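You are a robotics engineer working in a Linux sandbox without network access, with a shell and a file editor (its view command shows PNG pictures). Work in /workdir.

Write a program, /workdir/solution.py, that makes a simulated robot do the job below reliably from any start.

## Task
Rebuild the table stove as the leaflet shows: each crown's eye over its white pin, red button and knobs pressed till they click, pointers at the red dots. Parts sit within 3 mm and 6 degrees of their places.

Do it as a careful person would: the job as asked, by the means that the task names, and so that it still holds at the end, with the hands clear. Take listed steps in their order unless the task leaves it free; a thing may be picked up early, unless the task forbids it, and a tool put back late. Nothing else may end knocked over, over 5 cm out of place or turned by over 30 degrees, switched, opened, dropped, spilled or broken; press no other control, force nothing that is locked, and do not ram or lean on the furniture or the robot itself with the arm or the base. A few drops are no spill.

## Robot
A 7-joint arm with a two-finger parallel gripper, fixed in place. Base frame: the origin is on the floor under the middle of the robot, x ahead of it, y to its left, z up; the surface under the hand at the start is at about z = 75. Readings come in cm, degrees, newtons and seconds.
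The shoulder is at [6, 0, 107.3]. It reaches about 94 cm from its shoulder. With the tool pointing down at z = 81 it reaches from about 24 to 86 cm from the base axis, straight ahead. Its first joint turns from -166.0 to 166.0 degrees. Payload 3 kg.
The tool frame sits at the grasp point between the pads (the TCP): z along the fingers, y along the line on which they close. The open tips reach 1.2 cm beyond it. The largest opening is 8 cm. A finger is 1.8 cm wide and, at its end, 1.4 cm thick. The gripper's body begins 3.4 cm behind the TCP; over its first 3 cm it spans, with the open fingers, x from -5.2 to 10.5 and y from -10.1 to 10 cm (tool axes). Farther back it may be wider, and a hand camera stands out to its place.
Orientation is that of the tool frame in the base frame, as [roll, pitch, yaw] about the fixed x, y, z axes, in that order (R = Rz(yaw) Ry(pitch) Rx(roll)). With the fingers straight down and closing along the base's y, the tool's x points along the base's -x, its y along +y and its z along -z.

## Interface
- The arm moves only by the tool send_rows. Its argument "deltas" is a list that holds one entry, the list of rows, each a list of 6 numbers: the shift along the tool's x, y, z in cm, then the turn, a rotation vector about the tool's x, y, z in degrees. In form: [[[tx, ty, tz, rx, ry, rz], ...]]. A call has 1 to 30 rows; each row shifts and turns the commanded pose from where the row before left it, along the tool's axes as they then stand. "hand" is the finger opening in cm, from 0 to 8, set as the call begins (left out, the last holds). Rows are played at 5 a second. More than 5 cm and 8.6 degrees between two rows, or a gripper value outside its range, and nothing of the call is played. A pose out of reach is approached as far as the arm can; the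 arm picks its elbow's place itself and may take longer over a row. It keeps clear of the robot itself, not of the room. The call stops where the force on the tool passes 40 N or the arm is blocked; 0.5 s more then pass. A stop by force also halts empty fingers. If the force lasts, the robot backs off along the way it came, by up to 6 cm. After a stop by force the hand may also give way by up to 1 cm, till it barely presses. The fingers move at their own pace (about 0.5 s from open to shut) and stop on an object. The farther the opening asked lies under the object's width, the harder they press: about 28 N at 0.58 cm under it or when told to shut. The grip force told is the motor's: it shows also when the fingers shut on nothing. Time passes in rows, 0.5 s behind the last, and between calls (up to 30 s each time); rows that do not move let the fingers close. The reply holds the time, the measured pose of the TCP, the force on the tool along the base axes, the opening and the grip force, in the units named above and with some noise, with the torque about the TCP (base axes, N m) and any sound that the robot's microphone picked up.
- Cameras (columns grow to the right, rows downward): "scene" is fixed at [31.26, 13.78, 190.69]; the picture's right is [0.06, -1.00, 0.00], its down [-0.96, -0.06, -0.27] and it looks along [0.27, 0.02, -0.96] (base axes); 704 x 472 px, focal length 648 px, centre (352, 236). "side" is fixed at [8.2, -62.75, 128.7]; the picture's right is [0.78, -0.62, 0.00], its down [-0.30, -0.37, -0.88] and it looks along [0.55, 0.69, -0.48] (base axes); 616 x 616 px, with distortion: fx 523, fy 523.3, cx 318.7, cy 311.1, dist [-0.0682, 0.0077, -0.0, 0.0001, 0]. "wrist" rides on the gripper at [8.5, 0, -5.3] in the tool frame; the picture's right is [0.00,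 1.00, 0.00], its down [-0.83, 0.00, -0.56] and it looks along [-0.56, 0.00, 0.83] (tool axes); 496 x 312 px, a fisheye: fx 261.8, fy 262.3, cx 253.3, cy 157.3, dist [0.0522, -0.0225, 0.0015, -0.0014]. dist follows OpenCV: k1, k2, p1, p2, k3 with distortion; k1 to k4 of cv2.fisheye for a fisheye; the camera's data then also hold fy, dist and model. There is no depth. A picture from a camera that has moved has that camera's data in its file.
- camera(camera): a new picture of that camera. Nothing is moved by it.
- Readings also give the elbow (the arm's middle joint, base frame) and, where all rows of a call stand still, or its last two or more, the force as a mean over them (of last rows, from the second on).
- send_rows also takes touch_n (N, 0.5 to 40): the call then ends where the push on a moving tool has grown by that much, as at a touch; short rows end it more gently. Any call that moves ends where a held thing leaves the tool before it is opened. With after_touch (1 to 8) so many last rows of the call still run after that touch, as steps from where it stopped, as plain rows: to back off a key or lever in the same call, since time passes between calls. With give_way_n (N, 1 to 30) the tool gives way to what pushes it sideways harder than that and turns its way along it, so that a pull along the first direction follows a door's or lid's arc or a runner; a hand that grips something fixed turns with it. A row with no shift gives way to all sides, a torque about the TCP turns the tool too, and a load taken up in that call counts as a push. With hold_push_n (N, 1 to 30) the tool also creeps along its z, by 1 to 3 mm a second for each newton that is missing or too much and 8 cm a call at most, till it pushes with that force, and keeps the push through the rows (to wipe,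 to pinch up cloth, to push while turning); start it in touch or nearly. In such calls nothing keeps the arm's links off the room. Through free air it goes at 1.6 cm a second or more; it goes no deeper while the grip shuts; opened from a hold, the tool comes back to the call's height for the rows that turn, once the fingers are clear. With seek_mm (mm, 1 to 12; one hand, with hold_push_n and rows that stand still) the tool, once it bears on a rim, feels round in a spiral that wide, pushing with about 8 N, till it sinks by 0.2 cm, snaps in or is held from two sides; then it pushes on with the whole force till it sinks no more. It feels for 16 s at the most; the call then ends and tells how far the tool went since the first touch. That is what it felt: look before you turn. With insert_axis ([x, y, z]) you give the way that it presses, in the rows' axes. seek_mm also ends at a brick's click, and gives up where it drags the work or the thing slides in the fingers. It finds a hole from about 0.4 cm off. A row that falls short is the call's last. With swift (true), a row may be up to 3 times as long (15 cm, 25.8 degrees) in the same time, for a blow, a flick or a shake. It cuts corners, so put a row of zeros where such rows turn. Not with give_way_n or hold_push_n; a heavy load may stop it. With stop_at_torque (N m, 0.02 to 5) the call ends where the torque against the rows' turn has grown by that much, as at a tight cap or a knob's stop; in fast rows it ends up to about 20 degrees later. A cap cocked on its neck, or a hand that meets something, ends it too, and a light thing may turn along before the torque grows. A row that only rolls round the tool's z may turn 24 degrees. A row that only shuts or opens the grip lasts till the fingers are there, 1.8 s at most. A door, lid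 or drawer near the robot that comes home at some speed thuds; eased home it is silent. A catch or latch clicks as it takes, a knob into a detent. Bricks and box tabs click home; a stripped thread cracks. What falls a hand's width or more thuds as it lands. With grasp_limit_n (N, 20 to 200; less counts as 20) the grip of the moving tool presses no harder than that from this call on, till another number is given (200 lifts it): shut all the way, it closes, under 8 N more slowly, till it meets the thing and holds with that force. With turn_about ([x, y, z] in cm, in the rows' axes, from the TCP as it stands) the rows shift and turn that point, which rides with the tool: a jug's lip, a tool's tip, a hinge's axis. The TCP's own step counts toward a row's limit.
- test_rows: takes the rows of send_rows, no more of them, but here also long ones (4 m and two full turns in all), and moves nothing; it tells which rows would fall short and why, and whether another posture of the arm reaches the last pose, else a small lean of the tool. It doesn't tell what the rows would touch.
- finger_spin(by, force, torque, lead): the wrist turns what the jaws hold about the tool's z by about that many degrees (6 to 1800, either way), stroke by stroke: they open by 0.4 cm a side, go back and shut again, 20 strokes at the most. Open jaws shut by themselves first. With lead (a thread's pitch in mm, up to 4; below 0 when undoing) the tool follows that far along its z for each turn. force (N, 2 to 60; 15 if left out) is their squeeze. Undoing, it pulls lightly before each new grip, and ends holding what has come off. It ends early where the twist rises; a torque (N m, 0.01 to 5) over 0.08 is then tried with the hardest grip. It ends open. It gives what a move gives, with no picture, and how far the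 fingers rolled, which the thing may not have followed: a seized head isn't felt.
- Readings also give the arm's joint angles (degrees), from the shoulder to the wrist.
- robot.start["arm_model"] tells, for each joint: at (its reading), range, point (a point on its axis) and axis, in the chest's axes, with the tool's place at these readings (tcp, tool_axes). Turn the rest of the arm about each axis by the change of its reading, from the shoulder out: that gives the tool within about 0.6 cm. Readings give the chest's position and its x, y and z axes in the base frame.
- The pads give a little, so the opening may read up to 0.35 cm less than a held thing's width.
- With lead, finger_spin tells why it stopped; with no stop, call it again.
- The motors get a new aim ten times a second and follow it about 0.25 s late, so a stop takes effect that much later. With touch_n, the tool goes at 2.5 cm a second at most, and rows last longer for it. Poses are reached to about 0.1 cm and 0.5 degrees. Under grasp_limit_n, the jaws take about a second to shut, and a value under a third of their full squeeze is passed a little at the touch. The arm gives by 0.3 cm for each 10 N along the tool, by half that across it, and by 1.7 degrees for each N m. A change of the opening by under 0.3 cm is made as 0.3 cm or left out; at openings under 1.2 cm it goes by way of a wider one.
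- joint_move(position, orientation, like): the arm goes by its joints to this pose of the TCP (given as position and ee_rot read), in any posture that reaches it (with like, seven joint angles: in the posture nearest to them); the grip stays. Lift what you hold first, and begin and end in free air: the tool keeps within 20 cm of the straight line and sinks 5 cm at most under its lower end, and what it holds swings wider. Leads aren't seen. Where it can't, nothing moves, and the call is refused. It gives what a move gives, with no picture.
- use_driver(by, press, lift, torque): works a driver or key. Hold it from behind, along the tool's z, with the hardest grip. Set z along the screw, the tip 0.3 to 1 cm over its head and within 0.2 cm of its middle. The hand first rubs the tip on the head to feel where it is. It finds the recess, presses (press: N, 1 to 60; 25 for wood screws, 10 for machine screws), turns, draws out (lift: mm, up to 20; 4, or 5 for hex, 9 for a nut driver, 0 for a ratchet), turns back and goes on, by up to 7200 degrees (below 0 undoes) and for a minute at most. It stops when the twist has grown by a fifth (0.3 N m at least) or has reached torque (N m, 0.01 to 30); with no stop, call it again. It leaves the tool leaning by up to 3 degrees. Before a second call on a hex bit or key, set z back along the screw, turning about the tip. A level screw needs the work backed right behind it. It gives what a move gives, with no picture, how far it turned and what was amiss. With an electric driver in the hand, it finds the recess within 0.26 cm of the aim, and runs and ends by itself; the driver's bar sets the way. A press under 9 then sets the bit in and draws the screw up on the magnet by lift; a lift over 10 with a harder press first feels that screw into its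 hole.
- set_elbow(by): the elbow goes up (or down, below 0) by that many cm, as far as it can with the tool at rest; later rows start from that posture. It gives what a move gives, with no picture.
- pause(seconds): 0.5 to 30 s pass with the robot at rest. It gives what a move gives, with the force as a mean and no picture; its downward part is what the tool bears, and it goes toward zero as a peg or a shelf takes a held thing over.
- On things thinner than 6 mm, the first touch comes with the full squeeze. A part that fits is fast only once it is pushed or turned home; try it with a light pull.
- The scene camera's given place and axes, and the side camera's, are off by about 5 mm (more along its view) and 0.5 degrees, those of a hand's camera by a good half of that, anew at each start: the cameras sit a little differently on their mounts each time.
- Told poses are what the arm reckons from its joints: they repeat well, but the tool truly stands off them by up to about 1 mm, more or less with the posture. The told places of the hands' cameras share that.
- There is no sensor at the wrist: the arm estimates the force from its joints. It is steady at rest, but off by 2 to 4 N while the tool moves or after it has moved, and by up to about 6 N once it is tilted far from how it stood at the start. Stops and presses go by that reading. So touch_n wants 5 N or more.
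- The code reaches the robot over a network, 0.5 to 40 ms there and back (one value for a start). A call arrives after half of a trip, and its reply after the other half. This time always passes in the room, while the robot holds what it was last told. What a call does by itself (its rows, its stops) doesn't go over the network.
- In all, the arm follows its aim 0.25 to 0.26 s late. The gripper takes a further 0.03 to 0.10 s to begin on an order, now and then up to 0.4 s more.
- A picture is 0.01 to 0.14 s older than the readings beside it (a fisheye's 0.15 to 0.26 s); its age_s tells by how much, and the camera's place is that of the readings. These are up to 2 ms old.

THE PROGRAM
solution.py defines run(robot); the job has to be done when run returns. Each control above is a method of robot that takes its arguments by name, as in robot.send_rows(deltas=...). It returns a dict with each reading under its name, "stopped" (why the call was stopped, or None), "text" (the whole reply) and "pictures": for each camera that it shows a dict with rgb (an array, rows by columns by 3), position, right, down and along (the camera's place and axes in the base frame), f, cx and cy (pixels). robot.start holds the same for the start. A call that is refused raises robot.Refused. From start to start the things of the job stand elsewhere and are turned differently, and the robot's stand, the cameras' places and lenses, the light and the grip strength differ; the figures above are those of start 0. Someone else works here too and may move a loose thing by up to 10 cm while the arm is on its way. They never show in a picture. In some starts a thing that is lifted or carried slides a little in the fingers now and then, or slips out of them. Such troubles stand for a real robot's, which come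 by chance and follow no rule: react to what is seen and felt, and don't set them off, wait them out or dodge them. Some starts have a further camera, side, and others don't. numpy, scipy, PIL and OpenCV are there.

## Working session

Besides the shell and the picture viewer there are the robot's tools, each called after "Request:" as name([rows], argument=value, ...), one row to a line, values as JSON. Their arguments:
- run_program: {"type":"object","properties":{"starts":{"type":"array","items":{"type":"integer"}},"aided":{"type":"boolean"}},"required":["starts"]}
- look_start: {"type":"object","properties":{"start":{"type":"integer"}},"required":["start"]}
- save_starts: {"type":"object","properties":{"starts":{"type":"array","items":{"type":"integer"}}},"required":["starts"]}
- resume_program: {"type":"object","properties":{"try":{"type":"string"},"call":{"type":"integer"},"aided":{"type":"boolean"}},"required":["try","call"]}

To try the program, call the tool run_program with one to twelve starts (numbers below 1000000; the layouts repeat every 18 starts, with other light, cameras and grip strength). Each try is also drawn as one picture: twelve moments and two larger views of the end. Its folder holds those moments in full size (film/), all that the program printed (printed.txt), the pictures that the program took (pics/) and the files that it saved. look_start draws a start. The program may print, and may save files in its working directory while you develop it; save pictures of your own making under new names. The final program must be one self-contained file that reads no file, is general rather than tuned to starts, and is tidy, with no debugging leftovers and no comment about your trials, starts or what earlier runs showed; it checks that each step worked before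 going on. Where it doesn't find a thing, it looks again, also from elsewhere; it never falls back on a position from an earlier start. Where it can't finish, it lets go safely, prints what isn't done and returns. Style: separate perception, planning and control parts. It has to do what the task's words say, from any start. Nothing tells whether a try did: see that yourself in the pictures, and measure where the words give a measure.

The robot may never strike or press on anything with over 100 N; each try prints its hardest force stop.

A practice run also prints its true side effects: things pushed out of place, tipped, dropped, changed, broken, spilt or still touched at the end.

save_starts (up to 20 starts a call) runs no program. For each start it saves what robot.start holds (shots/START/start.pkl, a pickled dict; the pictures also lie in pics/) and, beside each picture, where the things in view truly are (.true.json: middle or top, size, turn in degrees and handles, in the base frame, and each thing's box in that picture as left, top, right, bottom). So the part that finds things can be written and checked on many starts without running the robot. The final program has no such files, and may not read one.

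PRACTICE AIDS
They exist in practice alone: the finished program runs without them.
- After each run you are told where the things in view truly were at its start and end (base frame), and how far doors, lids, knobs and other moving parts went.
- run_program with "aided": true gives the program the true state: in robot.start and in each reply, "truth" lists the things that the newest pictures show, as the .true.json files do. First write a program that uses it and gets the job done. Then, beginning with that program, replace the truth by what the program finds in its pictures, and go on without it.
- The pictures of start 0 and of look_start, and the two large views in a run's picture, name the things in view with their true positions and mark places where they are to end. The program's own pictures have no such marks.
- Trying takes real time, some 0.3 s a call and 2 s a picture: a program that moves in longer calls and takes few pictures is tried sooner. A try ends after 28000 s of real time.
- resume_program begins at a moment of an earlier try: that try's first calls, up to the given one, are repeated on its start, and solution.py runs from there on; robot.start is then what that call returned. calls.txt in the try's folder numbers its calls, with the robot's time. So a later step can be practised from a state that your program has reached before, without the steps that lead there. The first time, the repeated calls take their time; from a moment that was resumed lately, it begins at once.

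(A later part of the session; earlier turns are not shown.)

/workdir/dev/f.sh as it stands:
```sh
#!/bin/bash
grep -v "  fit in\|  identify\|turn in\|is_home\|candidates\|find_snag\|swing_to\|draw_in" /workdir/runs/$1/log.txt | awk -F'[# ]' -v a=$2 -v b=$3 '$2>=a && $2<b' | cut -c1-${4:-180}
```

View /workdir/runs/070_start201/film.png

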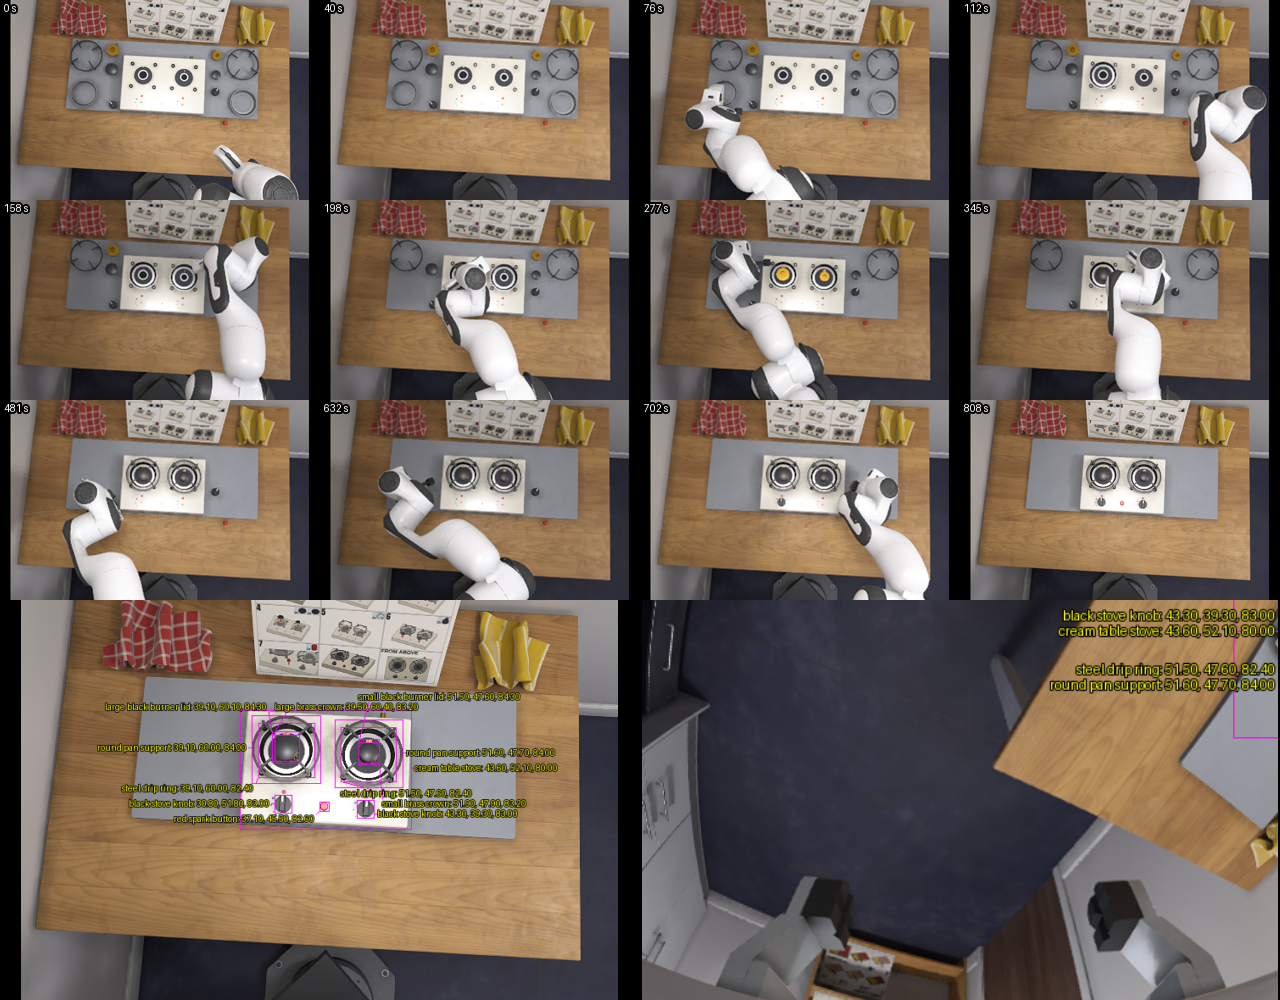

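Request:
run_program(starts=[216,217,218,219,220,221,222,223,224,225,226,227])

```text
start 216: the program ran to its end; ended at 774 s after 504 calls; force stops 0; side effects: none; picture: runs/071_start216/film.png
truly, at the start (base frame, cm): cream table stove middle [58.4, 20.5, 79.4], turned 176.0 degrees; steel drip ring middle [56.5, 56.0, 76.9], turned -90.0 degrees; large brass crown middle [77.4, 44.4, 77.2], turned -115.0 degrees; large black burner lid middle [68.2, 44.6, 76.9], turned -90.0 degrees; round pan support middle [73.5, 56.2, 78.5], turned -100.0 degrees; steel drip ring middle [47.6, -18.1, 76.7], turned -56.0 degrees; small brass crown middle [79.1, -5.6, 77.2], turned -124.0 degrees; small black burner lid middle [64.7, 0.9, 76.9], turned -163.0 degrees; round pan support middle [68.8, -22.4, 78.0], turned 57.0 degrees; black stove knob middle [60.5, 44.6, 77.4], turned -60.0 degrees; black stove knob middle [54.5, -4.4, 77.4], turned 69.0 degrees; red spark button middle [44.2, -4.5, 75.9], turned -118.0 degrees
truly, at the end (base frame, cm): cream table stove middle [58.4, 20.5, 79.4], turned 176.0 degrees; steel drip ring middle [66.8, 17.5, 82.2], turned 46.0 degrees; large brass crown middle [66.8, 17.0, 83.0], turned 175.0 degrees; large black burner lid middle [66.8, 17.6, 84.1], turned 149.0 degrees; round pan support middle [49.2, 18.7, 83.1], turned -4.0 degrees; steel drip ring middle [49.3, 18.7, 81.5], turned -89.0 degrees; small brass crown middle [49.2, 18.3, 82.3], turned 176.0 degrees; small black burner lid middle [49.4, 18.7, 84.1], turned 69.0 degrees; round pan support middle [66.8, 17.4, 83.8], turned -94.0 degrees; black stove knob middle [67.8, 29.1, 82.7], turned 175.0 degrees; black stove knob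 middle [50.2, 30.5, 82.0], turned 175.0 degrees; red spark button middle [59.0, 29.8, 82.0], turned -39.0 degrees
#218 t342 >>> The small lid: it slipped out of the fingers.
#504 t774 >>> The stove is rebuilt.

start 217: the program ran to its end; ended at 1315 s after 814 calls; force stops 0; side effects: none; picture: runs/071_start217/film.png
truly, at the start (base frame, cm): cream table stove middle [62.7, 21.0, 80.0], turned -90.0 degrees; steel drip ring middle [56.5, 56.0, 76.9], turned -90.0 degrees; large brass crown middle [77.4, 44.4, 77.2], turned -115.0 degrees; large black burner lid middle [68.2, 44.6, 76.9], turned -90.0 degrees; round pan support middle [73.5, 56.2, 78.5], turned -100.0 degrees; steel drip ring middle [54.5, -20.1, 76.9], turned 172.0 degrees; small brass crown middle [77.4, -2.4, 77.2], turned -65.0 degrees; small black burner lid middle [68.2, -2.6, 76.9], turned -90.0 degrees; round pan support middle [78.3, -17.0, 78.0], turned 7.0 degrees; black stove knob middle [60.5, 44.6, 77.4], turned -60.0 degrees; black stove knob middle [58.4, -10.0, 77.4], turned 100.0 degrees; red spark button middle [55.4, -5.6, 77.1], turned -168.0 degrees; grey stove board middle [65.7, 21.0, 75.6], turned -90.0 degrees
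truly, at the end (base frame, cm): cream table stove middle [62.7, 21.0, 80.0], turned -90.0 degrees; steel drip ring middle [65.0, 29.7, 82.4], turned -160.0 degrees; large brass crown middle [65.6, 29.8, 83.2], turned -90.0 degrees; large black burner lid middle [65.1, 29.9, 85.0], turned -32.0 degrees; round pan support middle [65.1, 29.9, 84.0], turned 0.0 degrees; steel drip ring middle [65.2, 12.1, 82.4], turned 158.0 degrees; small brass crown middle [65.6, 12.1, 83.2], turned -89.0 degrees; small black burner lid middle [65.1, 12.0, 84.3], turned 10.0 degrees; round pan support middle [65.1, 12.2, 84.0], turned 0.0 degrees; black stove knob middle [53.4, 29.8, 83.0], turned -90.0 degrees; black stove knob middle [53.4, 12.2, 83.0], turned -90.0 degrees; red spark button middle [53.4, 21.0, 82.6], turned 63.0 degrees
#33 t76 >>> The left drip ring: it is no longer where it was.
#206 t328 >>> The large lid: it slipped out of the fingers.
#814 t1315 >>> The stove is rebuilt.

start 218: the program ran to its end; ended at 1349 s after 885 calls; force stops 0; side effects: linen napkin was pushed out of place; picture: runs/071_start218/film.png
truly, at the start (base frame, cm): cream table stove middle [67.7, 16.0, 80.0], turned -90.0 degrees; steel drip ring middle [61.5, 51.0, 76.9], turned -90.0 degrees; large brass crown middle [82.4, 39.4, 77.2], turned -115.0 degrees; large black burner lid middle [73.2, 39.6, 76.9], turned -90.0 degrees; round pan support middle [78.5, 51.2, 78.5], turned -100.0 degrees; steel drip ring middle [52.6, -18.4, 76.7], turned 143.0 degrees; small brass crown middle [81.7, -9.8, 77.2], turned 61.0 degrees; small black burner lid middle [73.2, -7.6, 76.9], turned -90.0 degrees; round pan support middle [83.8, -24.5, 78.0], turned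 14.0 degrees; black stove knob middle [65.5, 39.6, 77.4], turned -60.0 degrees; black stove knob middle [65.5, -7.6, 77.4], turned -120.0 degrees; red spark button middle [63.9, -12.5, 77.1], turned 161.0 degrees; grey stove board middle [70.7, 16.0, 75.6], turned -90.0 degrees
truly, at the end (base frame, cm): cream table stove middle [67.7, 16.0, 80.0], turned -90.0 degrees; steel drip ring middle [70.0, 24.9, 82.4], turned -159.0 degrees; large brass crown middle [70.6, 24.8, 83.2], turned -90.0 degrees; large black burner lid middle [70.1, 24.9, 84.3], turned -2.0 degrees; round pan support middle [70.1, 24.8, 84.0], turned 0.0 degrees; steel drip ring middle [70.1, 7.2, 82.4], turned 115.0 degrees; small brass crown middle [70.7, 7.2, 83.2], turned -90.0 degrees; small black burner lid middle [70.0, 7.2, 84.3], turned 48.0 degrees; round pan support middle [70.1, 7.3, 84.0], turned 0.0 degrees; black stove knob middle [58.4, 24.8, 83.0], turned -90.0 degrees; black stove knob middle [58.4, 7.2, 83.0], turned -89.0 degrees; red spark button middle [52.0, 25.7, 75.9], turned 127.0 degrees; grey stove board middle [70.7, 16.0, 75.6], turned -90.0 degrees
#243 t376 >>> The small lid: the fingers did not close on it.
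#747 t1147 >>> The red button: it slipped out of the fingers.
#784 t1190 >>> The red button: no grasp is in reach.
#808 t1228 >>> The red button: no grasp is in reach.
#833 t1266 >>> The red button: no grasp is in reach.
#858 t1301 >>> The red button: no grasp is in reach.
#883 t1339 >>> The red button: no grasp is in reach.
#884 t1348 >>> Stopped: too many attempts have failed.
#885 t1349 >>> Not done: the red button is not on its seat.

start 219: the program ran to its end; ended at 649 s after 456 calls; force stops 0; side effects: none; picture: runs/071_start219/film.png
truly, at the start (base frame, cm): cream table stove middle [43.6, 52.1, 80.0], turned -45.0 degrees; steel drip ring middle [14.5, 72.5, 76.9], turned -45.0 degrees; large brass crown middle [37.5, 79.0, 77.2], turned -70.0 degrees; large black burner lid middle [30.8, 72.7, 76.9], turned -45.0 degrees; round pan support middle [26.4, 84.6, 78.5], turned -55.0 degrees; steel drip ring middle [64.6, 22.0, 76.9], turned -48.0 degrees; small brass crown middle [70.5, 46.0, 77.2], turned -20.0 degrees; small black burner lid middle [64.2, 39.3, 76.9], turned -45.0 degrees; round pan support middle [76.2, 34.9, 78.5], turned -35.0 degrees; black stove knob middle [20.8, 60.0, 77.4], turned -1.0 degrees; black stove knob middle [58.8, 33.9, 77.4], turned -75.0 degrees; red spark button middle [52.8, 20.6, 75.9], turned -23.0 degrees
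truly, at the end (base frame, cm): cream table stove middle [43.6, 52.1, 80.0], turned -45.0 degrees; steel drip ring middle [39.0, 60.0, 82.4], turned -115.0 degrees; large brass crown middle [39.5, 60.4, 83.2], turned -46.0 degrees; large black burner lid middle [39.0, 60.0, 84.3], turned 173.0 degrees; round pan support middle [39.2, 60.1, 84.0], turned 45.0 degrees; steel drip ring middle [51.5, 47.6, 82.4], turned -17.0 degrees; small brass crown middle [52.0, 48.0, 83.2], turned -44.0 degrees; small black burner lid middle [51.7, 47.7, 84.3], turned 36.0 degrees; round pan support middle [51.6, 47.6, 84.0], turned 135.0 degrees; black stove knob middle [30.8, 51.8, 83.0], turned -45.0 degrees; black stove knob middle [43.3, 39.3, 83.0], turned -45.0 degrees; red spark button middle [37.1, 45.5, 82.6], turned -29.0 degrees
#456 t649 >>> The stove is rebuilt.

start 220: the program ran to its end; ended at 688 s after 474 calls; force stops 0; side effects: none; picture: runs/071_start220/film.png
truly, at the start (base frame, cm): cream table stove middle [63.4, 20.9, 79.4], turned 0.0 degrees; steel drip ring middle [61.5, 51.0, 76.9], turned -90.0 degrees; large brass crown middle [82.4, 39.4, 77.2], turned -115.0 degrees; large black burner lid middle [73.2, 39.6, 76.9], turned -90.0 degrees; round pan support middle [78.5, 51.2, 78.5], turned -100.0 degrees; steel drip ring middle [55.9, -26.2, 76.6], turned -34.0 degrees; small brass crown middle [82.4, -7.3, 77.2], turned -65.0 degrees; small black burner lid middle [73.2, -7.6, 76.9], turned -90.0 degrees; round pan support middle [73.7, -25.3, 78.0], turned 176.0 degrees; black stove knob middle [65.5, 39.6, 77.4], turned -60.0 degrees; black stove knob middle [61.5, -14.4, 77.4], turned -144.0 degrees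; red spark button middle [53.2, -13.8, 75.9], turned 92.0 degrees
truly, at the end (base frame, cm): cream table stove middle [63.4, 20.9, 79.4], turned 0.0 degrees; steel drip ring middle [72.1, 23.3, 82.2], turned -171.0 degrees; large brass crown middle [54.6, 23.9, 82.3], turned 0.0 degrees; large black burner lid middle [54.4, 23.3, 83.4], turned 8.0 degrees; round pan support middle [72.1, 23.3, 83.8], turned -180.0 degrees; steel drip ring middle [54.6, 23.4, 81.5], turned 104.0 degrees; small brass crown middle [72.0, 23.9, 83.0], turned -1.0 degrees; small black burner lid middle [72.0, 23.4, 84.1], turned -41.0 degrees; round pan support middle [54.5, 23.3, 83.1], turned -180.0 degrees; black stove knob middle [72.2, 11.7, 82.7], turned 1.0 degrees; black stove knob middle [54.6, 11.6, 82.0], turned 0.0 degrees; red spark button middle [63.4, 11.6, 82.0], turned 168.0 degrees
#474 t688 >>> The stove is rebuilt.

start 221: the program ran to its end; ended at 695 s after 470 calls; force stops 0; side effects: none; picture: runs/071_start221/film.png
truly, at the start (base frame, cm): cream table stove middle [62.7, 21.0, 80.0], turned -90.0 degrees; steel drip ring middle [56.5, 56.0, 76.9], turned -90.0 degrees; large brass crown middle [77.4, 44.4, 77.2], turned -115.0 degrees; large black burner lid middle [68.2, 44.6, 76.9], turned -90.0 degrees; round pan support middle [73.5, 56.2, 78.5], turned -100.0 degrees; steel drip ring middle [55.1, -23.9, 76.6], turned 118.0 degrees; small brass crown middle [77.4, -2.3, 77.2], turned -65.0 degrees; small black burner lid middle [68.2, -2.6, 76.9], turned -90.0 degrees; round pan support middle [75.5, -17.8, 78.5], turned -60.0 degrees; black stove knob middle [60.5, 44.6, 77.4], turned -60.0 degrees; black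 stove knob middle [56.3, -8.7, 77.4], turned 156.0 degrees; red spark button middle [45.3, -8.3, 75.9], turned -177.0 degrees
truly, at the end (base frame, cm): cream table stove middle [62.7, 21.0, 80.0], turned -90.0 degrees; steel drip ring middle [65.0, 29.8, 82.4], turned 175.0 degrees; large brass crown middle [65.7, 29.8, 83.2], turned -89.0 degrees; large black burner lid middle [65.2, 29.8, 84.3], turned -37.0 degrees; round pan support middle [65.1, 29.9, 84.0], turned 0.0 degrees; steel drip ring middle [65.1, 12.2, 82.4], turned -5.0 degrees; small brass crown middle [65.7, 12.2, 83.2], turned -89.0 degrees; small black burner lid middle [65.2, 12.1, 84.3], turned -52.0 degrees; round pan support middle [65.2, 12.2, 84.0], turned -180.0 degrees; black stove knob middle [53.4, 29.8, 83.0], turned -90.0 degrees; black stove knob middle [53.4, 12.2, 83.0], turned -89.0 degrees; red spark button middle [53.4, 21.0, 82.6], turned -163.0 degrees
#36 t87 >>> The left drip ring: it is no longer where it was.
#470 t694 >>> The stove is rebuilt.

start 222: the program ran to its end; ended at 741 s after 502 calls; force stops 0; side effects: none; picture: runs/071_start222/film.png
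truly, at the start (base frame, cm): cream table stove middle [57.5, 10.8, 80.0], turned 92.0 degrees; steel drip ring middle [56.5, 46.0, 76.9], turned -90.0 degrees; large brass crown middle [77.4, 34.4, 77.2], turned -115.0 degrees; large black burner lid middle [68.2, 34.6, 76.9], turned -90.0 degrees; round pan support middle [73.5, 46.2, 78.5], turned -100.0 degrees; steel drip ring middle [54.1, -29.1, 76.9], turned -57.0 degrees; small brass crown middle [78.5, -15.1, 77.2], turned -2.0 degrees; small black burner lid middle [68.2, -12.6, 76.9], turned -90.0 degrees; round pan support middle [74.5, -28.9, 78.0], turned 169.0 degrees; black stove knob middle [60.5, 34.6, 77.4], turned -60.0 degrees; black stove knob middle [60.6, -14.9, 77.4], turned -31.0 degrees; red spark button middle [44.0, -15.2, 75.9], turned 120.0 degrees; grey stove board middle [65.7, 11.0, 75.6], turned -90.0 degrees
truly, at the end (base frame, cm): cream table stove middle [57.5, 10.8, 80.0], turned 92.0 degrees; steel drip ring middle [54.8, 19.5, 82.4], turned -178.0 degrees; large brass crown middle [54.9, 1.9, 83.2], turned 91.0 degrees; large black burner lid middle [55.3, 1.9, 84.3], turned -110.0 degrees; round pan support middle [54.8, 19.6, 84.0], turned 2.0 degrees; steel drip ring middle [55.4, 1.8, 82.4], turned 2.0 degrees; small brass crown middle [54.4, 19.5, 83.2], turned 92.0 degrees; small black burner lid middle [55.0, 19.5, 84.3], turned -40.0 degrees; round pan support middle [55.4, 2.0, 84.0], turned 2.0 degrees; black stove knob middle [66.5, 19.9, 83.0], turned 91.0 degrees; black stove knob middle [67.1, 2.3, 83.0], turned 91.0 degrees; red spark button middle [66.8, 11.1, 82.6], turned 155.0 degrees
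#0 t0 >>> Looking again: the stove is not to be seen.
#502 t741 >>> The stove is rebuilt.

start 223: the program ran to its end; ended at 2083 s after 1116 calls; force stops 1, the hardest at 45 N; side effects: none; picture: runs/071_start223/film.png
truly, at the start (base frame, cm): cream table stove middle [55.6, 9.8, 79.5], turned -93.0 degrees; steel drip ring middle [56.5, 46.0, 76.9], turned -90.0 degrees; large brass crown middle [77.4, 34.4, 77.2], turned -115.0 degrees; large black burner lid middle [68.2, 34.6, 76.9], turned -90.0 degrees; round pan support middle [79.6, 50.6, 78.0], turned -122.0 degrees; steel drip ring middle [56.9, -25.7, 76.9], turned 89.0 degrees; small brass crown middle [77.4, -12.4, 77.2], turned -65.0 degrees; small black burner lid middle [68.2, -12.6, 76.9], turned -90.0 degrees; round pan support middle [75.3, -28.6, 78.0], turned -81.0 degrees; black stove knob middle [60.5, 34.6, 77.4], turned -60.0 degrees; black stove knob middle [49.7, -12.6, 77.4], turned 176.0 degrees; red spark button middle [47.5, -20.3, 75.9], turned 180.0 degrees; grey stove board middle [65.7, 11.0, 75.6], turned -90.0 degrees
truly, at the end (base frame, cm): cream table stove middle [55.5, 9.8, 79.5], turned -93.0 degrees; steel drip ring middle [58.1, 18.5, 82.1], turned 169.0 degrees; large brass crown middle [58.6, 18.4, 83.0], turned -92.0 degrees; large black burner lid middle [58.0, 18.4, 84.0], turned -137.0 degrees; round pan support middle [57.2, 0.9, 83.7], turned 178.0 degrees; steel drip ring middle [57.3, 0.9, 82.1], turned 177.0 degrees; small brass crown middle [57.8, 0.8, 83.0], turned -93.0 degrees; small black burner lid middle [57.2, 0.9, 84.0], turned -2.0 degrees; round pan support middle [58.0, 18.5, 83.7], turned 177.0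 degrees; black stove knob middle [46.5, 19.0, 81.9], turned -92.0 degrees; black stove knob middle [45.7, 1.4, 81.9], turned -92.0 degrees; red spark button middle [46.1, 10.2, 81.5], turned -179.0 degrees
#103 t182 >>> The large crown: it is no longer where it was.
#604 t1095 >>> The left pan support: it is no longer where it was.
#687 t1321 >>> The left pan support: it is not to be seen.
#1116 t2083 >>> The stove is rebuilt.

start 224: the program ran to its end; ended at 952 s after 622 calls; force stops 0; side effects: none; picture: runs/071_start224/film.png
truly, at the start (base frame, cm): cream table stove middle [67.7, 16.0, 80.0], turned -90.0 degrees; steel drip ring middle [61.5, 51.0, 76.9], turned -90.0 degrees; large brass crown middle [82.4, 39.4, 77.2], turned -115.0 degrees; large black burner lid middle [73.2, 39.6, 76.9], turned -90.0 degrees; round pan support middle [78.5, 51.2, 78.5], turned -100.0 degrees; steel drip ring middle [61.5, -19.0, 76.9], turned -90.0 degrees; small brass crown middle [81.2, -12.1, 77.2], turned -117.0 degrees; small black burner lid middle [73.2, -7.6, 76.9], turned -90.0 degrees; round pan support middle [81.1, -28.0, 78.0], turned -71.0 degrees; black stove knob middle [65.5, 39.6, 77.4], turned -60.0 degrees; black stove knob middle [65.5, -7.6, 77.4], turned -120.0 degrees; red spark button middle [53.0, -17.9, 75.9], turned -24.0 degrees
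truly, at the end (base frame, cm): cream table stove middle [67.7, 16.0, 80.0], turned -90.0 degrees; steel drip ring middle [70.0, 24.8, 82.4], turned -161.0 degrees; large brass crown middle [70.6, 24.8, 83.2], turned -89.0 degrees; large black burner lid middle [70.0, 24.8, 84.3], turned 46.0 degrees; round pan support middle [70.1, 24.8, 84.0], turned 0.0 degrees; steel drip ring middle [70.1, 7.2, 82.4], turned -93.0 degrees; small brass crown middle [70.7, 7.2, 83.2], turned -90.0 degrees; small black burner lid middle [70.1, 7.2, 84.3], turned 71.0 degrees; round pan support middle [70.1, 7.2, 84.0], turned 90.0 degrees; black stove knob middle [58.4, 24.8, 83.0], turned -90.0 degrees; black stove knob middle [58.4, 7.2, 83.0], turned -89.0 degrees; red spark button middle [58.4, 16.0, 82.6], turned -24.0 degrees
#203 t329 >>> The large lid: it is no longer where it was.
#287 t447 >>> The small lid: it slipped out of the fingers.
#356 t551 >>> The left pan support: it slipped out of the fingers.
#462 t718 >>> The left knob: it can't be seated as it is held.
#622 t952 >>> The stove is rebuilt.

start 225: the program ran to its end; ended at 712 s after 500 calls; force stops 0; side effects: none; picture: runs/071_start225/film.png
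truly, at the start (base frame, cm): cream table stove middle [62.7, 21.0, 80.0], turned -90.0 degrees; steel drip ring middle [56.5, 56.0, 76.9], turned -90.0 degrees; large brass crown middle [77.4, 44.4, 77.2], turned -115.0 degrees; large black burner lid middle [68.2, 44.6, 76.9], turned -90.0 degrees; round pan support middle [73.5, 56.2, 78.5], turned -100.0 degrees; steel drip ring middle [49.7, -15.5, 76.9], turned 30.0 degrees; small brass crown middle [77.4, -2.4, 77.2], turned -65.0 degrees; small black burner lid middle [68.2, -2.6, 76.9], turned -90.0 degrees; round pan support middle [70.9, -15.9, 78.5], turned 102.0 degrees; black stove knob middle [60.5, 44.6, 77.4], turned -60.0 degrees; black stove knob middle [60.5, -2.6, 77.4], turned -120.0 degrees; red spark button middle [55.1, -4.6, 77.1], turned 43.0 degrees
truly, at the end (base frame, cm): cream table stove middle [62.7, 21.0, 80.0], turned -90.0 degrees; steel drip ring middle [65.1, 29.8, 82.4], turned -164.0 degrees; large brass crown middle [65.6, 29.8, 83.2], turned -90.0 degrees; large black burner lid middle [65.0, 29.8, 84.3], turned 179.0 degrees; round pan support middle [65.1, 29.8, 84.0], turned 0.0 degrees; steel drip ring middle [65.2, 12.1, 82.4], turned 52.0 degrees; small brass crown middle [65.7, 12.2, 83.2], turned -91.0 degrees; small black burner lid middle [65.3, 12.2, 84.3], turned -3.0 degrees; round pan support middle [65.2, 12.2, 84.0], turned 0.0 degrees; black stove knob middle [53.4, 29.8, 83.0], turned -90.0 degrees; black stove knob middle [53.4, 12.2, 83.0], turned -90.0 degrees; red spark button middle [53.4, 21.0, 82.6], turned 106.0 degrees
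#257 t385 >>> The left pan support: it slipped out of the fingers.
#500 t712 >>> The stove is rebuilt.

start 226: the program ran to its end; ended at 803 s after 533 calls; force stops 0; side effects: none; picture: runs/071_start226/film.png
truly, at the start (base frame, cm): cream table stove middle [67.7, 16.0, 80.0], turned -90.0 degrees; steel drip ring middle [61.5, 51.0, 76.9], turned -90.0 degrees; large brass crown middle [82.4, 39.4, 77.2], turned -115.0 degrees; large black burner lid middle [73.2, 39.6, 76.9], turned -90.0 degrees; round pan support middle [78.5, 51.2, 78.5], turned -100.0 degrees; steel drip ring middle [53.2, -19.0, 76.8], turned 95.0 degrees; small brass crown middle [83.6, -11.0, 77.2], turned 63.0 degrees; small black burner lid middle [75.7, -9.8, 76.9], turned 15.0 degrees; round pan support middle [77.0, -27.5, 78.0], turned 101.0 degrees; black stove knob middle [65.5, 39.6, 77.4], turned -60.0 degrees; black stove knob middle [64.4, -12.0, 77.4], turned -47.0 degrees; red spark button middle [48.8, -8.1, 75.9], turned 102.0 degrees; grey stove board middle [70.7, 16.0, 75.6], turned -90.0 degrees
truly, at the end (base frame, cm): cream table stove middle [67.7, 16.0, 80.0], turned -90.0 degrees; steel drip ring middle [70.1, 24.9, 82.4], turned -170.0 degrees; large brass crown middle [70.7, 24.8, 83.2], turned -89.0 degrees; large black burner lid middle [70.1, 24.8, 84.3], turned -166.0 degrees; round pan support middle [70.1, 24.9, 84.0], turned 0.0 degrees; steel drip ring middle [70.1, 7.2, 82.4], turned 78.0 degrees; small brass crown middle [70.6, 7.2, 83.2], turned -90.0 degrees; small black burner lid middle [70.1, 7.2, 84.3], turned -29.0 degrees; round pan support middle [70.1, 7.3, 84.0], turned -90.0 degrees; black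 stove knob middle [58.4, 24.8, 83.0], turned -90.0 degrees; black stove knob middle [58.4, 7.2, 83.0], turned -90.0 degrees; red spark button middle [58.4, 16.0, 82.6], turned 100.0 degrees
#367 t565 >>> The left knob: it can't be seated as it is held.
#533 t803 >>> The stove is rebuilt.

start 227: the program ran to its end; ended at 878 s after 583 calls; force stops 0; side effects: none; picture: runs/071_start227/film.png
truly, at the start (base frame, cm): cream table stove middle [41.7, 47.8, 79.5], turned -122.0 degrees; steel drip ring middle [14.5, 72.5, 76.9], turned -45.0 degrees; large brass crown middle [37.5, 79.0, 77.2], turned -70.0 degrees; large black burner lid middle [30.8, 72.7, 76.9], turned -45.0 degrees; round pan support middle [26.4, 84.6, 78.5], turned -55.0 degrees; steel drip ring middle [67.0, 15.8, 76.9], turned 166.0 degrees; small brass crown middle [70.5, 46.0, 77.2], turned -20.0 degrees; small black burner lid middle [64.2, 39.3, 76.9], turned -45.0 degrees; round pan support middle [84.6, 31.1, 78.0], turned 31.0 degrees; black stove knob middle [24.7, 61.9, 77.4], turned -140.0 degrees; black stove knob middle [53.6, 28.3, 77.4], turned 36.0 degrees; red spark button middle [53.0, 20.7, 75.9], turned 82.0 degrees; grey stove board middle [45.8, 54.2, 75.6], turned -45.0 degrees
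truly, at the end (base frame, cm): cream table stove middle [41.7, 47.8, 79.5], turned -122.0 degrees; steel drip ring middle [48.4, 53.9, 82.3], turned 110.0 degrees; large brass crown middle [48.8, 53.6, 83.1], turned -122.0 degrees; large black burner lid middle [48.2, 53.9, 84.2], turned -166.0 degrees; round pan support middle [48.3, 53.8, 83.9], turned 58.0 degrees; steel drip ring middle [39.1, 39.0, 81.6], turned -128.0 degrees; small brass crown middle [39.4, 38.7, 82.4], turned -122.0 degrees; small black burner lid middle [39.0, 39.0, 83.5], turned 125.0 degrees; round pan support middle [39.0, 39.0, 83.2], turned -32.0 degrees; black stove knob middle [38.5, 60.2, 82.7], turned -122.0 degrees; black stove knob middle [29.1, 45.3, 82.0], turned -123.0 degrees; red spark button middle [33.8, 52.7, 82.0], turned 13.0 degrees
#31 t72 >>> The left drip ring: it is no longer where it was.
#583 t878 >>> The stove is rebuilt.
```

```bash
cd /workdir; dev/f.sh 071_start216 205 275 200; echo; dev/f.sh 071_start217 195 262 200
```

```text
#206 t324 examine small lid at [64.6  0.9 77. ] -> True (64.69 0.99 76.17 yaw 171.6 lean 0.1)
#206 t324 plan_grasp small lid cost 0.0 [0.08 0.00 1.98 | 0.0 4.0 0.0] head -68 lean 4 reach 51.2 bend 31 roll 63
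#211 t332   refit score 0.82 marks 1.00 change [-0.00 0.02 -0.03 | -0.2 0.2 -0.0]
#217 t340 find_in_hand score 0.96 change [0.18 -0.03 -0.03 | 0.8 -0.5 0.1] width 4.06
#218 t342    ! stopped in row 5: the held thing left the tool; the commande None [59.95, 6.56, 85.92] [-2.2, -1.0, -0.2] 0.0 
#218 t342 >>> The small lid: it slipped out of the fingers.
#227 t352 examine small lid at [60.1  6.5 77. ] -> False (60.13 6.54 76.20 yaw -36.1 lean 0.0)
#229 t358 take_stock small lid (65.80 6.54 76.20 yaw -0.0 lean 0.0); left pan support (69.10 -22.43 75.44 yaw 57.1 lean 6.8); right pan support (73.69 56.27 75.87 yaw -10.2 lean 0.5); left knob (60.50
#235 t375 examine small lid at [65.8  6.5 76.9] -> True (65.98 6.42 75.69 yaw 138.1 lean 0.1)
#245 t391 sits_well large lid True 3v [-0.00 -0.14 0.05 | 0.2 1.3 0.0] sight 1.00
#245 t391 sits_well small crown True 3v [0.02 0.07 0.03 | 1.7 1.2 -0.6] sight 1.00
#245 t391 sits_well large crown True 3v [0.15 -0.05 0.11 | 0.2 -4.7 -0.3] sight 0.56
#245 t391 sits_well right drip ring True 3v [0.02 0.09 -0.08 | -0.1 -0.0 -0.1] sight 0.85
#245 t391 sits_well left drip ring True 3v [0.10 0.04 -0.11 | -0.3 -0.3 -0.1] sight 0.78
#245 t391 inspect ==== ['small lid', 'left pan support', 'right pan support', 'left knob', 'right knob', 'red button']
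#245 t391 plan_grasp small lid cost 0.1 [-0.17 0.00 1.97 | 0.0 -8.0 0.0] head 88 lean 8 reach 52.2 bend 29 roll -97
#250 t405   refit score 0.71 marks 1.00 change [-0.02 0.03 -0.06 | -0.1 0.6 0.0]
#257 t414 find_in_hand score 0.65 change [-0.08 0.00 0.05 | -0.7 0.6 0.4] width 4.06
#261 t419 find_in_hand score 0.74 change [0.10 -0.00 -0.09 | 1.1 -0.1 -0.7] width 4.06
#265 t422 find_in_hand score 0.77 change [0.11 -0.01 -0.12 | 0.1 0.9 -0.0] width 4.06
#269 t428    ! stopped in row 12: the force on the tool changed by as much  None [49.42, 18.66, 84.84] [-1.8, -1.0, 2.1] 4.06 
#269 t428 insert small lid True left [-0.04 -0.02 -0.16 | 0.2 0.1 0.0] head 146 lean 5 reach 38.9 bend 28 roll -132 j7 -128.3
#274 t434 sits_well small lid False 1v [-0.28 0.15 0.35 | -1.6 -1.5 0.0] sight 1.00

#197 t316   refit score 0.45 marks 1.00 change [-0.04 -0.02 -0.09 | 0.0 0.7 0.0]
#204 t325 find_in_hand score 0.71 change [0.14 0.01 -0.06 | -0.6 1.4 -0.1] width 5.51
#206 t328    ! stopped in row 7: the held thing left the tool; the commande None [65.85, 33.33, 87.92] [0.3, -0.3, 0.4] 0.0 
#206 t328 >>> The large lid: it slipped out of the fingers.
#217 t342 examine large lid at [65.8 33.4 82.4] -> False (65.84 33.39 81.62 yaw 132.8 lean 0.2)
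#219 t349 take_stock large lid (66.69 47.23 76.20 yaw 0.0 lean 0.0); small lid (68.26 -2.61 76.20 yaw 0.0 lean 0.0); left pan support (73.55 56.29 76.08 yaw -9.8 lean 0.1); right pan support (78.36 -1
#225 t367 examine large lid at [66.7 47.2 76.9] -> True (66.89 47.23 75.70 yaw -150.4 lean 0.1)
#234 t383 sits_well small crown True 3v [0.07 0.07 0.01 | -0.4 -0.5 -0.1] sight 1.00
#234 t383 sits_well large crown True 3v [0.06 0.00 0.00 | -0.4 -2.4 -1.3] sight 1.00
#234 t383 sits_well right drip ring True 3v [0.17 0.06 -0.10 | -0.1 -0.0 -0.1] sight 0.80
#234 t383 sits_well left drip ring True 3v [0.09 -0.06 -0.02 | -1.4 -1.3 -0.0] sight 0.85
#234 t383 inspect ==== ['large lid', 'small lid', 'left pan support', 'right pan support', 'left knob', 'right knob', 'red button']
#234 t383 plan_grasp large lid cost 0.0 [0.08 0.00 1.98 | 0.0 4.0 0.0] head 80 lean 4 reach 70.0 bend 62 roll -40
#239 t394   refit score 0.84 marks 1.00 change [0.07 -0.01 -0.07 | 0.0 0.4 0.0]
#246 t403 find_in_hand score 0.80 change [0.10 0.05 0.00 | -0.1 0.3 0.1] width 5.51
#250 t409 find_in_hand score 0.77 change [0.03 -0.07 0.10 | 0.3 -0.5 0.2] width 5.51
#254 t412 find_in_hand score 0.72 change [0.04 -0.01 -0.07 | -0.2 0.5 -0.1] width 5.51
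#258 t418    ! stopped in row 11: the force on the tool changed by as much  None [65.12, 29.89, 85.68] [-1.6, 0.1, -0.3] 5.51 
#259 t419    ! stopped in row 5: the force on the tool changed by as much a None [65.14, 29.9, 85.68] [-1.0, 0.3, 0.3] 5.51 
#259 t419 insert large lid True left [-0.03 0.08 -0.24 | 0.2 0.1 0.0] head -30 lean 4 reach 58.4 bend 48 roll 53 j7 65.7
```

```bash
cd /workdir && sed -n 1,330p src/d_perception.py
```

```text
# ============================================================================
# Perception: what is known of the workplace, and finding its things
# ============================================================================

BOUNDS = np.array([(-58, -43), (58, 32)])  # the corners of the table's usable top, in the board's frame
FAINT, DOUBTFUL, CREDIBLE, CONVINCING = 0.23, 0.325, 0.42, 0.56  # shares of a model's edges that are confirmed
ON_SEAT = leeway(0.3, 0.3, 0.15, 2, 2, 4)
BUTTON_TOP = pose(2 * BUTTON.middle)
CLOTH_CELL = 0.5


class Part:
    """A part of the stove: its seat in the stove's frame and where it was last seen."""

    def __init__(self, name, kind, seat):
        self.name, self.kind, self.seat = name, kind, seat
        self.pose, self.seated, self.clicked, self.on_cloth = None, False, False, False

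    @property
    def middle(self):
        return carry(self.pose, self.kind.middle)

    def overlaps(self, kind, point):
        """Whether this part is where the middle of a part of that kind is seen."""
        return (self.pose is not None and self.kind.wide == kind.wide and (self.kind is kind or not self.seated)
                and np.linalg.norm((self.middle - point)[:2]) < min(kind.radius, 4) + 0.5)


class Tangle:
    """A cloth caught on a pan support: where the two were found and where the support can be anchored."""

    def __init__(self, home, origin, anchor):
        self.home, self.origin, self.anchor = home, origin, anchor
        self.cloth, self.pulls, self.returns = home, 0, 0


class Workplace:
    def __init__(self):
        self.stove = self.board = self.leaflet = None
        self.parts = [Part(*step) for step in LEAFLET_STEPS]
        self.reserved = np.empty((0, 3))  # points on which nothing is to be set down

    def move_stove(self, T):
        for part in self.parts:
            if part.seated:
                part.pose = T @ inverse(self.stove) @ part.pose
        self.stove = T

    def note(self, part, T):
        """Put a part down as seen at T, where no other loose part can be."""
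        for other in self.parts:
            if not other.seated and other.overlaps(part.kind, carry(T, part.kind.middle)):
                other.pose = None
        part.pose = T

    def ground(self, points):
        """Height of the surface under each point: the table, the board or the stove's top."""
        on_board, on_stove = (carry(inverse(T), points) for T in (self.board, self.stove))
        level = TABLE_LEVEL + BOARD_HEIGHT * (np.abs(on_board[..., :2]) < BOARD_HALF).all(-1)
        top = points[..., 2] - on_stove[..., 2] / self.stove[2, 2]
        return np.where((np.abs(on_stove[..., :2]) < STOVE_HALF).all(-1), top, level)

    def on_stove(self, point):
        return self.ground(point) > TABLE_LEVEL + 2 * BOARD_HEIGHT

    def pile_height(self, point, radius):
        """How high the fittings and the seated parts stand over the ground around a point."""
        points = np.vstack([carry(T, cloud_of(model, 0.35)) for model, T in self.fixed_bodies()[1:]])
        near = np.linalg.norm(points[:, :2] - point[:2], axis=1) < radius
        return (points[near, 2] - self.ground(point)).max(initial=0.0)

    def admits(self, kind, T):
        """From 0 to 1: whether a part can be at this pose without sticking in something."""
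        points = carry(T, kind.cloud[::3])
        depth = -min(model.distance(carry(inverse(B), points), 0.1).min()
                     for model, B in [(TABLE_MIDDLE, self.board), (BOARD, self.board), *self.fixed_bodies()])
        return np.interp(depth, (0.35, 1.2), (1.0, 0.3))

    def flat_on_ground(self, T):
        """The pose nearest to T that stands flat on the surface under it."""
        slope = self.stove if self.on_stove(T[:3, 3]) else np.eye(4)
        return pose((*T[:2, 3], self.ground(T[:3, 3])), slope[:3, :3]) @ turn("z", yaw_of(inverse(slope) @ T))

    def onto_ground(self, view, pixel, height):
        """Where the line of sight through a pixel first comes to `height` over the ground."""
        levels = np.arange(TABLE_LEVEL + 9, TABLE_LEVEL - 0.2, -0.1) + height
        ray = view.at_level(pixel, levels[:, None])
        return ray[np.argmax(levels <= self.ground(ray) + height)]

    def part_bodies(self, *without):
        """The (model, pose) of each part whose place is known."""
        return [(p.kind.model, p.pose) for p in self.parts if p not in without and p.pose is not None]

    def seated_bodies(self, without=None):
        return [(p.kind.model, p.pose) for p in self.parts if p is not without and p.seated]

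    def seated_solids(self):
        """The solids of the seated parts, in the stove's frame."""
        return [solid.moved(p.seat) for p in self.parts if p.seated for solid in p.kind.model.solids]

    def fixed_bodies(self, without=None):
        return [(STOVE_BODY, self.stove), (FITTINGS, self.stove), *self.seated_bodies(without)]

    def bodies(self, *without):
        return [(STOVE_BODY, self.stove), (FITTINGS, self.stove), *self.part_bodies(*without)]

    def neighbours(self, part):
        """The loose parts close to a part, the nearest first."""
        apart = {p: gap(p.pose, part.pose)[0] - p.kind.radius - part.kind.radius
                 for p in self.parts if p is not part and p.pose is not None and not p.seated}
        return sorted((p for p in apart if apart[p] < 9), key=apart.get)

    def in_the_way(self, part):
        """The parts that have to come off the stove before this one goes on, the topmost first."""
        later = self.parts[self.parts.index(part) + 1:]
        return [p for p in later[::-1] if (np.allclose(p.seat[:2, 3], part.seat[:2, 3]) if p.seated else
                                           p.pose is not None and self.on_stove(p.middle))]

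    def mates(self, part):
        return [p for p in self.parts if p.kind is part.kind and p is not part]

    def lid_of(self, part):
        kind = {LARGE_CROWN: LARGE_LID, SMALL_CROWN: SMALL_LID}.get(part.kind)
        return next((p for p in self.parts if p.kind is kind), None)

    def spots(self, spacing):
        """A grid of points over the table."""
        xs, ys = (low + (high - low) * spread(high - low, spacing) for low, high in BOUNDS.T)
        return carry(self.board, [(x, y, 0) for x in xs for y in ys])

    def on_table(self, point, margin=0.0):
        place = carry(inverse(self.board), point)[:2]
        return bool((place > BOUNDS[0] - margin).all() and (place < BOUNDS[1] + margin).all())

    def take_stock(self, view):
        """Find the loose parts in a picture of the whole table; the clearest sighting of a thing names it."""
        loose = [p for p in self.parts if not p.seated]
        kinds = list(dict.fromkeys(p.kind for p in loose))
        for part in loose:
            part.pose = None
        seen = [(found, kind) for kind in kinds for found in sightings(kind, view, self)]
        for found, kind in sorted(seen, key=lambda entry: -entry[0].score):
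            free = [p for p in loose if p.kind is kind and p.pose is None]
            point = carry(found.pose, kind.middle)
            if free and found.score > FAINT and not any(p.overlaps(kind, point) for p in self.parts):
                free[0].pose = found.pose
        for a, b in itertools.combinations(loose, 2):
            if a.kind is b.kind and a.pose is not None and b.pose is not None:
                if (a.middle - b.middle) @ (self.stove @ (a.seat - b.seat))[:3, 3] < 0:
                    a.pose, b.pose = b.pose, a.pose

    def candidates(self, part, view):
        """Points in a picture that are worth a close look when a part is missing, the best first."""
        kind, others = part.kind, [p for p in self.parts if p.seated or p.kind is not part.kind]
        rated = [(f.score, carry(f.pose, kind.middle)) for f in sightings(kind, view, self, 8) if f.score > FAINT]
        known = [(FITTINGS, self.stove), *((p.kind.model, p.pose) for p in others if p.pose is not None)]
        rated += [(CONVINCING, point) for point in patches(kind, view, self, known)]
        points = [point for _, point in sorted(rated, key=lambda entry: -entry[0])
                  if not any(p.overlaps(kind, point) and p.kind is kind for p in others)]
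        return sorted(distinct(points, 2.0), key=lambda point: any(p.overlaps(kind, point) for p in self.mates(part)))


def distinct(points, apart):
    kept = []
    for point in points:
        if all(np.linalg.norm(point - other) > apart for other in kept):
            kept.append(point)
    return kept


# ---- the stove, the board and the leaflet ---------------------------------------

def find_stove(view, seated=()):
    """Search a whole picture for the stove with the solids of its seated parts."""
    middle = view.at_level(view.centre, TABLE_LEVEL + BOARD_HEIGHT + STOVE_HEIGHT)
    guesses = [pose(middle) @ turn("z", yaw) for yaw in range(0, 360, 6)]
    span = 0.4 * np.linalg.norm(middle - view.eye)
    sketch, fittings = (Model([*model.solids, *seated]) for model in (STOVE_SKETCH, FITTINGS))
    rough = best_fits(sketch, guesses, [view], span, leeway(3, 3, 2, 2, 2, 10), 4, reaches=COARSE)[0]
    return fit(fittings, rough.pose, [view], leeway(1, 1, 1, 2, 2, 3))


def find_board(view, stove):
    """The board near the stove; its y axis points away from the robot."""
    view = view.behind([(STOVE_BODY, stove)])
    guesses = [shift(*stove[:2, 3], TABLE_LEVEL + BOARD_HEIGHT) @ turn("z", yaw) for yaw in range(0, 180, 3)]
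    found = best_fits(BOARD, guesses, [view], 28, leeway(3, 3, 0.01, 0.002, 0.002, 10), 4, reaches=COARSE)[0]
    facing_away = found.pose[:2, 1] @ found.pose[:2, 3] > 0
    return found if facing_away else found._replace(pose=found.pose @ turn("z", 180))


def leaflet_stand(board):
    """The place right behind the board."""
    return board @ shift(0, BOARD_HALF[1] + 1.5, -BOARD_HEIGHT)


def find_leaflet(view, board):
    guesses = [leaflet_stand(board) @ turn("z", yaw) for yaw in range(-30, 31, 5)]
    return best_fits(LEAFLET, guesses, [view], 12, leeway(3, 3, 0.01, 0.2, 0.002, 10), 3, reaches=COARSE)[0]


def find_table_edge(views, guess):
    """The table's edge near a guess, as a frame on the edge with its y axis towards the table's middle."""
    guesses = [guess @ turn("z", yaw) for yaw in range(-10, 11, 2)]
    found = best_fits(TABLE_EDGE, guesses, views, 7, leeway(0.01, 3, 0.01, 0.002, 0.002, 5), 2, reaches=COARSE)[0]
    x, _, z = carry(inverse(found.pose), guess[:3, 3])
    return fit(TABLE_EDGE, found.pose @ shift(x, 0, z), views, leeway(0.01, 1, 0.01, 0.002, 0.002, 3))


def calibrate(views, stove):
    """Fit the stove and the wrist camera's true place on its mount to views from all round."""
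    correction = np.eye(4)
    slack = np.r_[leeway(2, 2, 2, 3, 3, 3), leeway(0.2, 0.2, 0.2, 0.3, 0.3, 0.3)]
    for reach in (7, 6, 5, 4, 3, 2.5, 2, 2, 1.5):
        normal, pull = np.diag(slack ** -2.0), np.r_[np.zeros(6), -untwist(correction) / slack[6:] ** 2]
        for view in views:
            view.place(view.told @ correction)
            outline = Outline(FITTINGS, stove, view).search(stove, reach)
            misses = outline.misses(stove)
            slopes = np.c_[outline.slopes(stove, np.eye(4)), -outline.slopes(stove, inverse(stove) @ view.frame)]
            weighted = slopes.T * outline.weights(misses, reach)
            normal, pull = normal + weighted @ slopes, pull + weighted @ misses
        step = np.linalg.solve(normal, pull)
        stove, correction = stove @ twist(step[:6]), correction @ twist(step[6:])
    for view in views:
        view.place(view.told @ correction)
    return stove, correction


# ---- colour -----------------------------------------------------------------------

def hue_share(hue, points, views):
    hits = [hit for view in views for hit in hue(*view.pick(view.rgb, points[view.sees(points)]).T)]
    return np.mean(hits) if hits else 0.0


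def colouring(kind, T, views):
    """From 0 to 1: how well a part at this pose shows its colour."""
    return min(1.0, 2 * hue_share(kind.hue, carry(T, kind.cloud[::1 + len(kind.cloud) // 250]), views))


def isolation(kind, T, view):
    """From 0 to 1: a bright part stands out from its surroundings, unlike a patch of cloth."""
    if kind.hue is is_neutral:
        return 1.0
    halo = carry(T, kind.middle) + tube(kind.radius + 1.2, kind.radius + 2.5, 0, 0.1).skin(1.2)
    return (1 - hue_share(kind.hue, halo, [view])) ** 3


def silhouette(bodies, view):
    """The pixels that the bodies cover."""
    mask = np.zeros(view.rgb.shape[:2], np.uint8)
    for model, T in bodies:
        pixels = view.project(carry(T, cloud_of(model, 0.35)))
        columns, rows = np.round(pixels[view.contains(pixels, 0)]).astype(int).T
        mask[rows, columns] = 1
    return cv2.dilate(mask, view.brush(0.8)) > 0


def in_the_open(point, view, workplace):
    return workplace.on_table(point) and view.behind([(LEAFLET, workplace.leaflet)]).sees(point[None])[0]


def patches(kind, view, workplace, known):
    """Points where a picture shows a patch of a small part's colour and size that no known body explains."""
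    if kind.wide:
        return []
    mask = kind.hue(*view.rgb.transpose(2, 0, 1)) & ~silhouette(known, view)
    if kind.hue is is_neutral:
        grey = view.rgb.mean(2).astype(np.uint8)
        mask &= grey < 0.72 * cv2.medianBlur(grey, min(len(view.brush(12)), 255))
    mask = cv2.morphologyEx(mask.astype(np.uint8), cv2.MORPH_OPEN, view.brush(0.9))
    _, _, stats, centres = cv2.connectedComponentsWithStats(mask)
    points = []
    for area, centre in zip(stats[1:, cv2.CC_STAT_AREA], centres[1:]):
        point = workplace.onto_ground(view, centre, kind.middle[2])
        if (0.25 < area * view.pixel_size(point) ** 2 / (np.pi * kind.radius ** 2) < 2.5
                and in_the_open(point, view, workplace) and isolation(kind, pose(point), view) > 0.4):
            points.append(point)
    return points


def find_cloth(view, workplace, point, within):
    """The points covered by the cloth nearest to a point: a large patch, vivid but not of the wood's hue."""
    xs, ys = (np.arange(low, high + 4 * (k == 1), CLOTH_CELL) for k, (low, high) in enumerate(BOUNDS.T))
    grid = carry(workplace.board, np.stack(np.broadcast_arrays(xs, ys[:, None], 0.5), axis=-1))
    view = view.behind([(LEAFLET, workplace.leaflet), *workplace.bodies()])
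    colours = sample(cv2.GaussianBlur(view.rgb / 255, (0, 0), 1.2), view.project(grid))
    hue, saturation, value = cv2.split(cv2.cvtColor(colours, cv2.COLOR_RGB2HSV))
    vivid = (saturation > 0.25) & (value > 0.15) & view.sees(grid.reshape(-1, 3)).reshape(hue.shape)
    if not vivid.any():
        return None
    off_wood = np.abs(wrap(hue - np.median(hue[vivid])))
    share = cv2.GaussianBlur(np.float32(vivid & (off_wood > 7) & (off_wood < 70)), (0, 0), 1 / CLOTH_CELL)
    count, labels = cv2.connectedComponents(cv2.dilate(np.uint8(share > 0.35), np.ones((7, 7))))  # across shadows
    found = [grid[(labels == k) & (share > 0.35)] for k in range(1, count)]
    found = [cloth for cloth in found if len(cloth) * CLOTH_CELL ** 2 > 35]
    nearest = min(found, key=lambda cloth: distance_to(cloth, point), default=None)
    return nearest if found and distance_to(nearest, point) < within else None


def find_heap(cloth, views, workplace):
    """A cloth's points at the heights at which two pictures agree, repeated the more the higher they lie."""
    pixels = views[0].project(cloth)
    rays = views[0].at_level(pixels, TABLE_LEVEL + np.arange(0.25, 8, 0.25)[:, None, None])
    first, second = (sample(np.log(cv2.GaussianBlur(view.rgb, (0, 0), 0.8) + 10), view.project(rays)) for view in views)
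    near = np.float32(np.linalg.norm(cloth[:, None] - cloth, axis=2) < 2)
    near /= near.sum(1, keepdims=True)
    misfit = (near @ (first - second) ** 2 - (near @ (first - second)) ** 2).sum(2)
    points = rays[misfit.argmin(0), np.arange(len(cloth))]
    heights = np.maximum(points[:, 2] - workplace.ground(points), 0)
    return np.repeat(points, np.round(2 + 2 * heights).astype(int), axis=0)


def find_snag(support, cloth):
    """The point of a support's ring at which a cloth comes nearest to its middle."""
    offsets = (cloth - support) * [1, 1, 0]
    nearest = offsets[np.argsort(np.linalg.norm(offsets, axis=1))[:40]]
    return support + SUPPORT.radius * unit(nearest.mean(0))


def distance_to(points, point):
    """The level distance from a point to the nearest of some others."""
    return np.linalg.norm((points - point)[:, :2], axis=1).min()


# ---- the parts ----------------------------------------------------------------------

def leaned(degrees, count):
    """Rotations that lean a thing by the given angle in `count` directions."""
```

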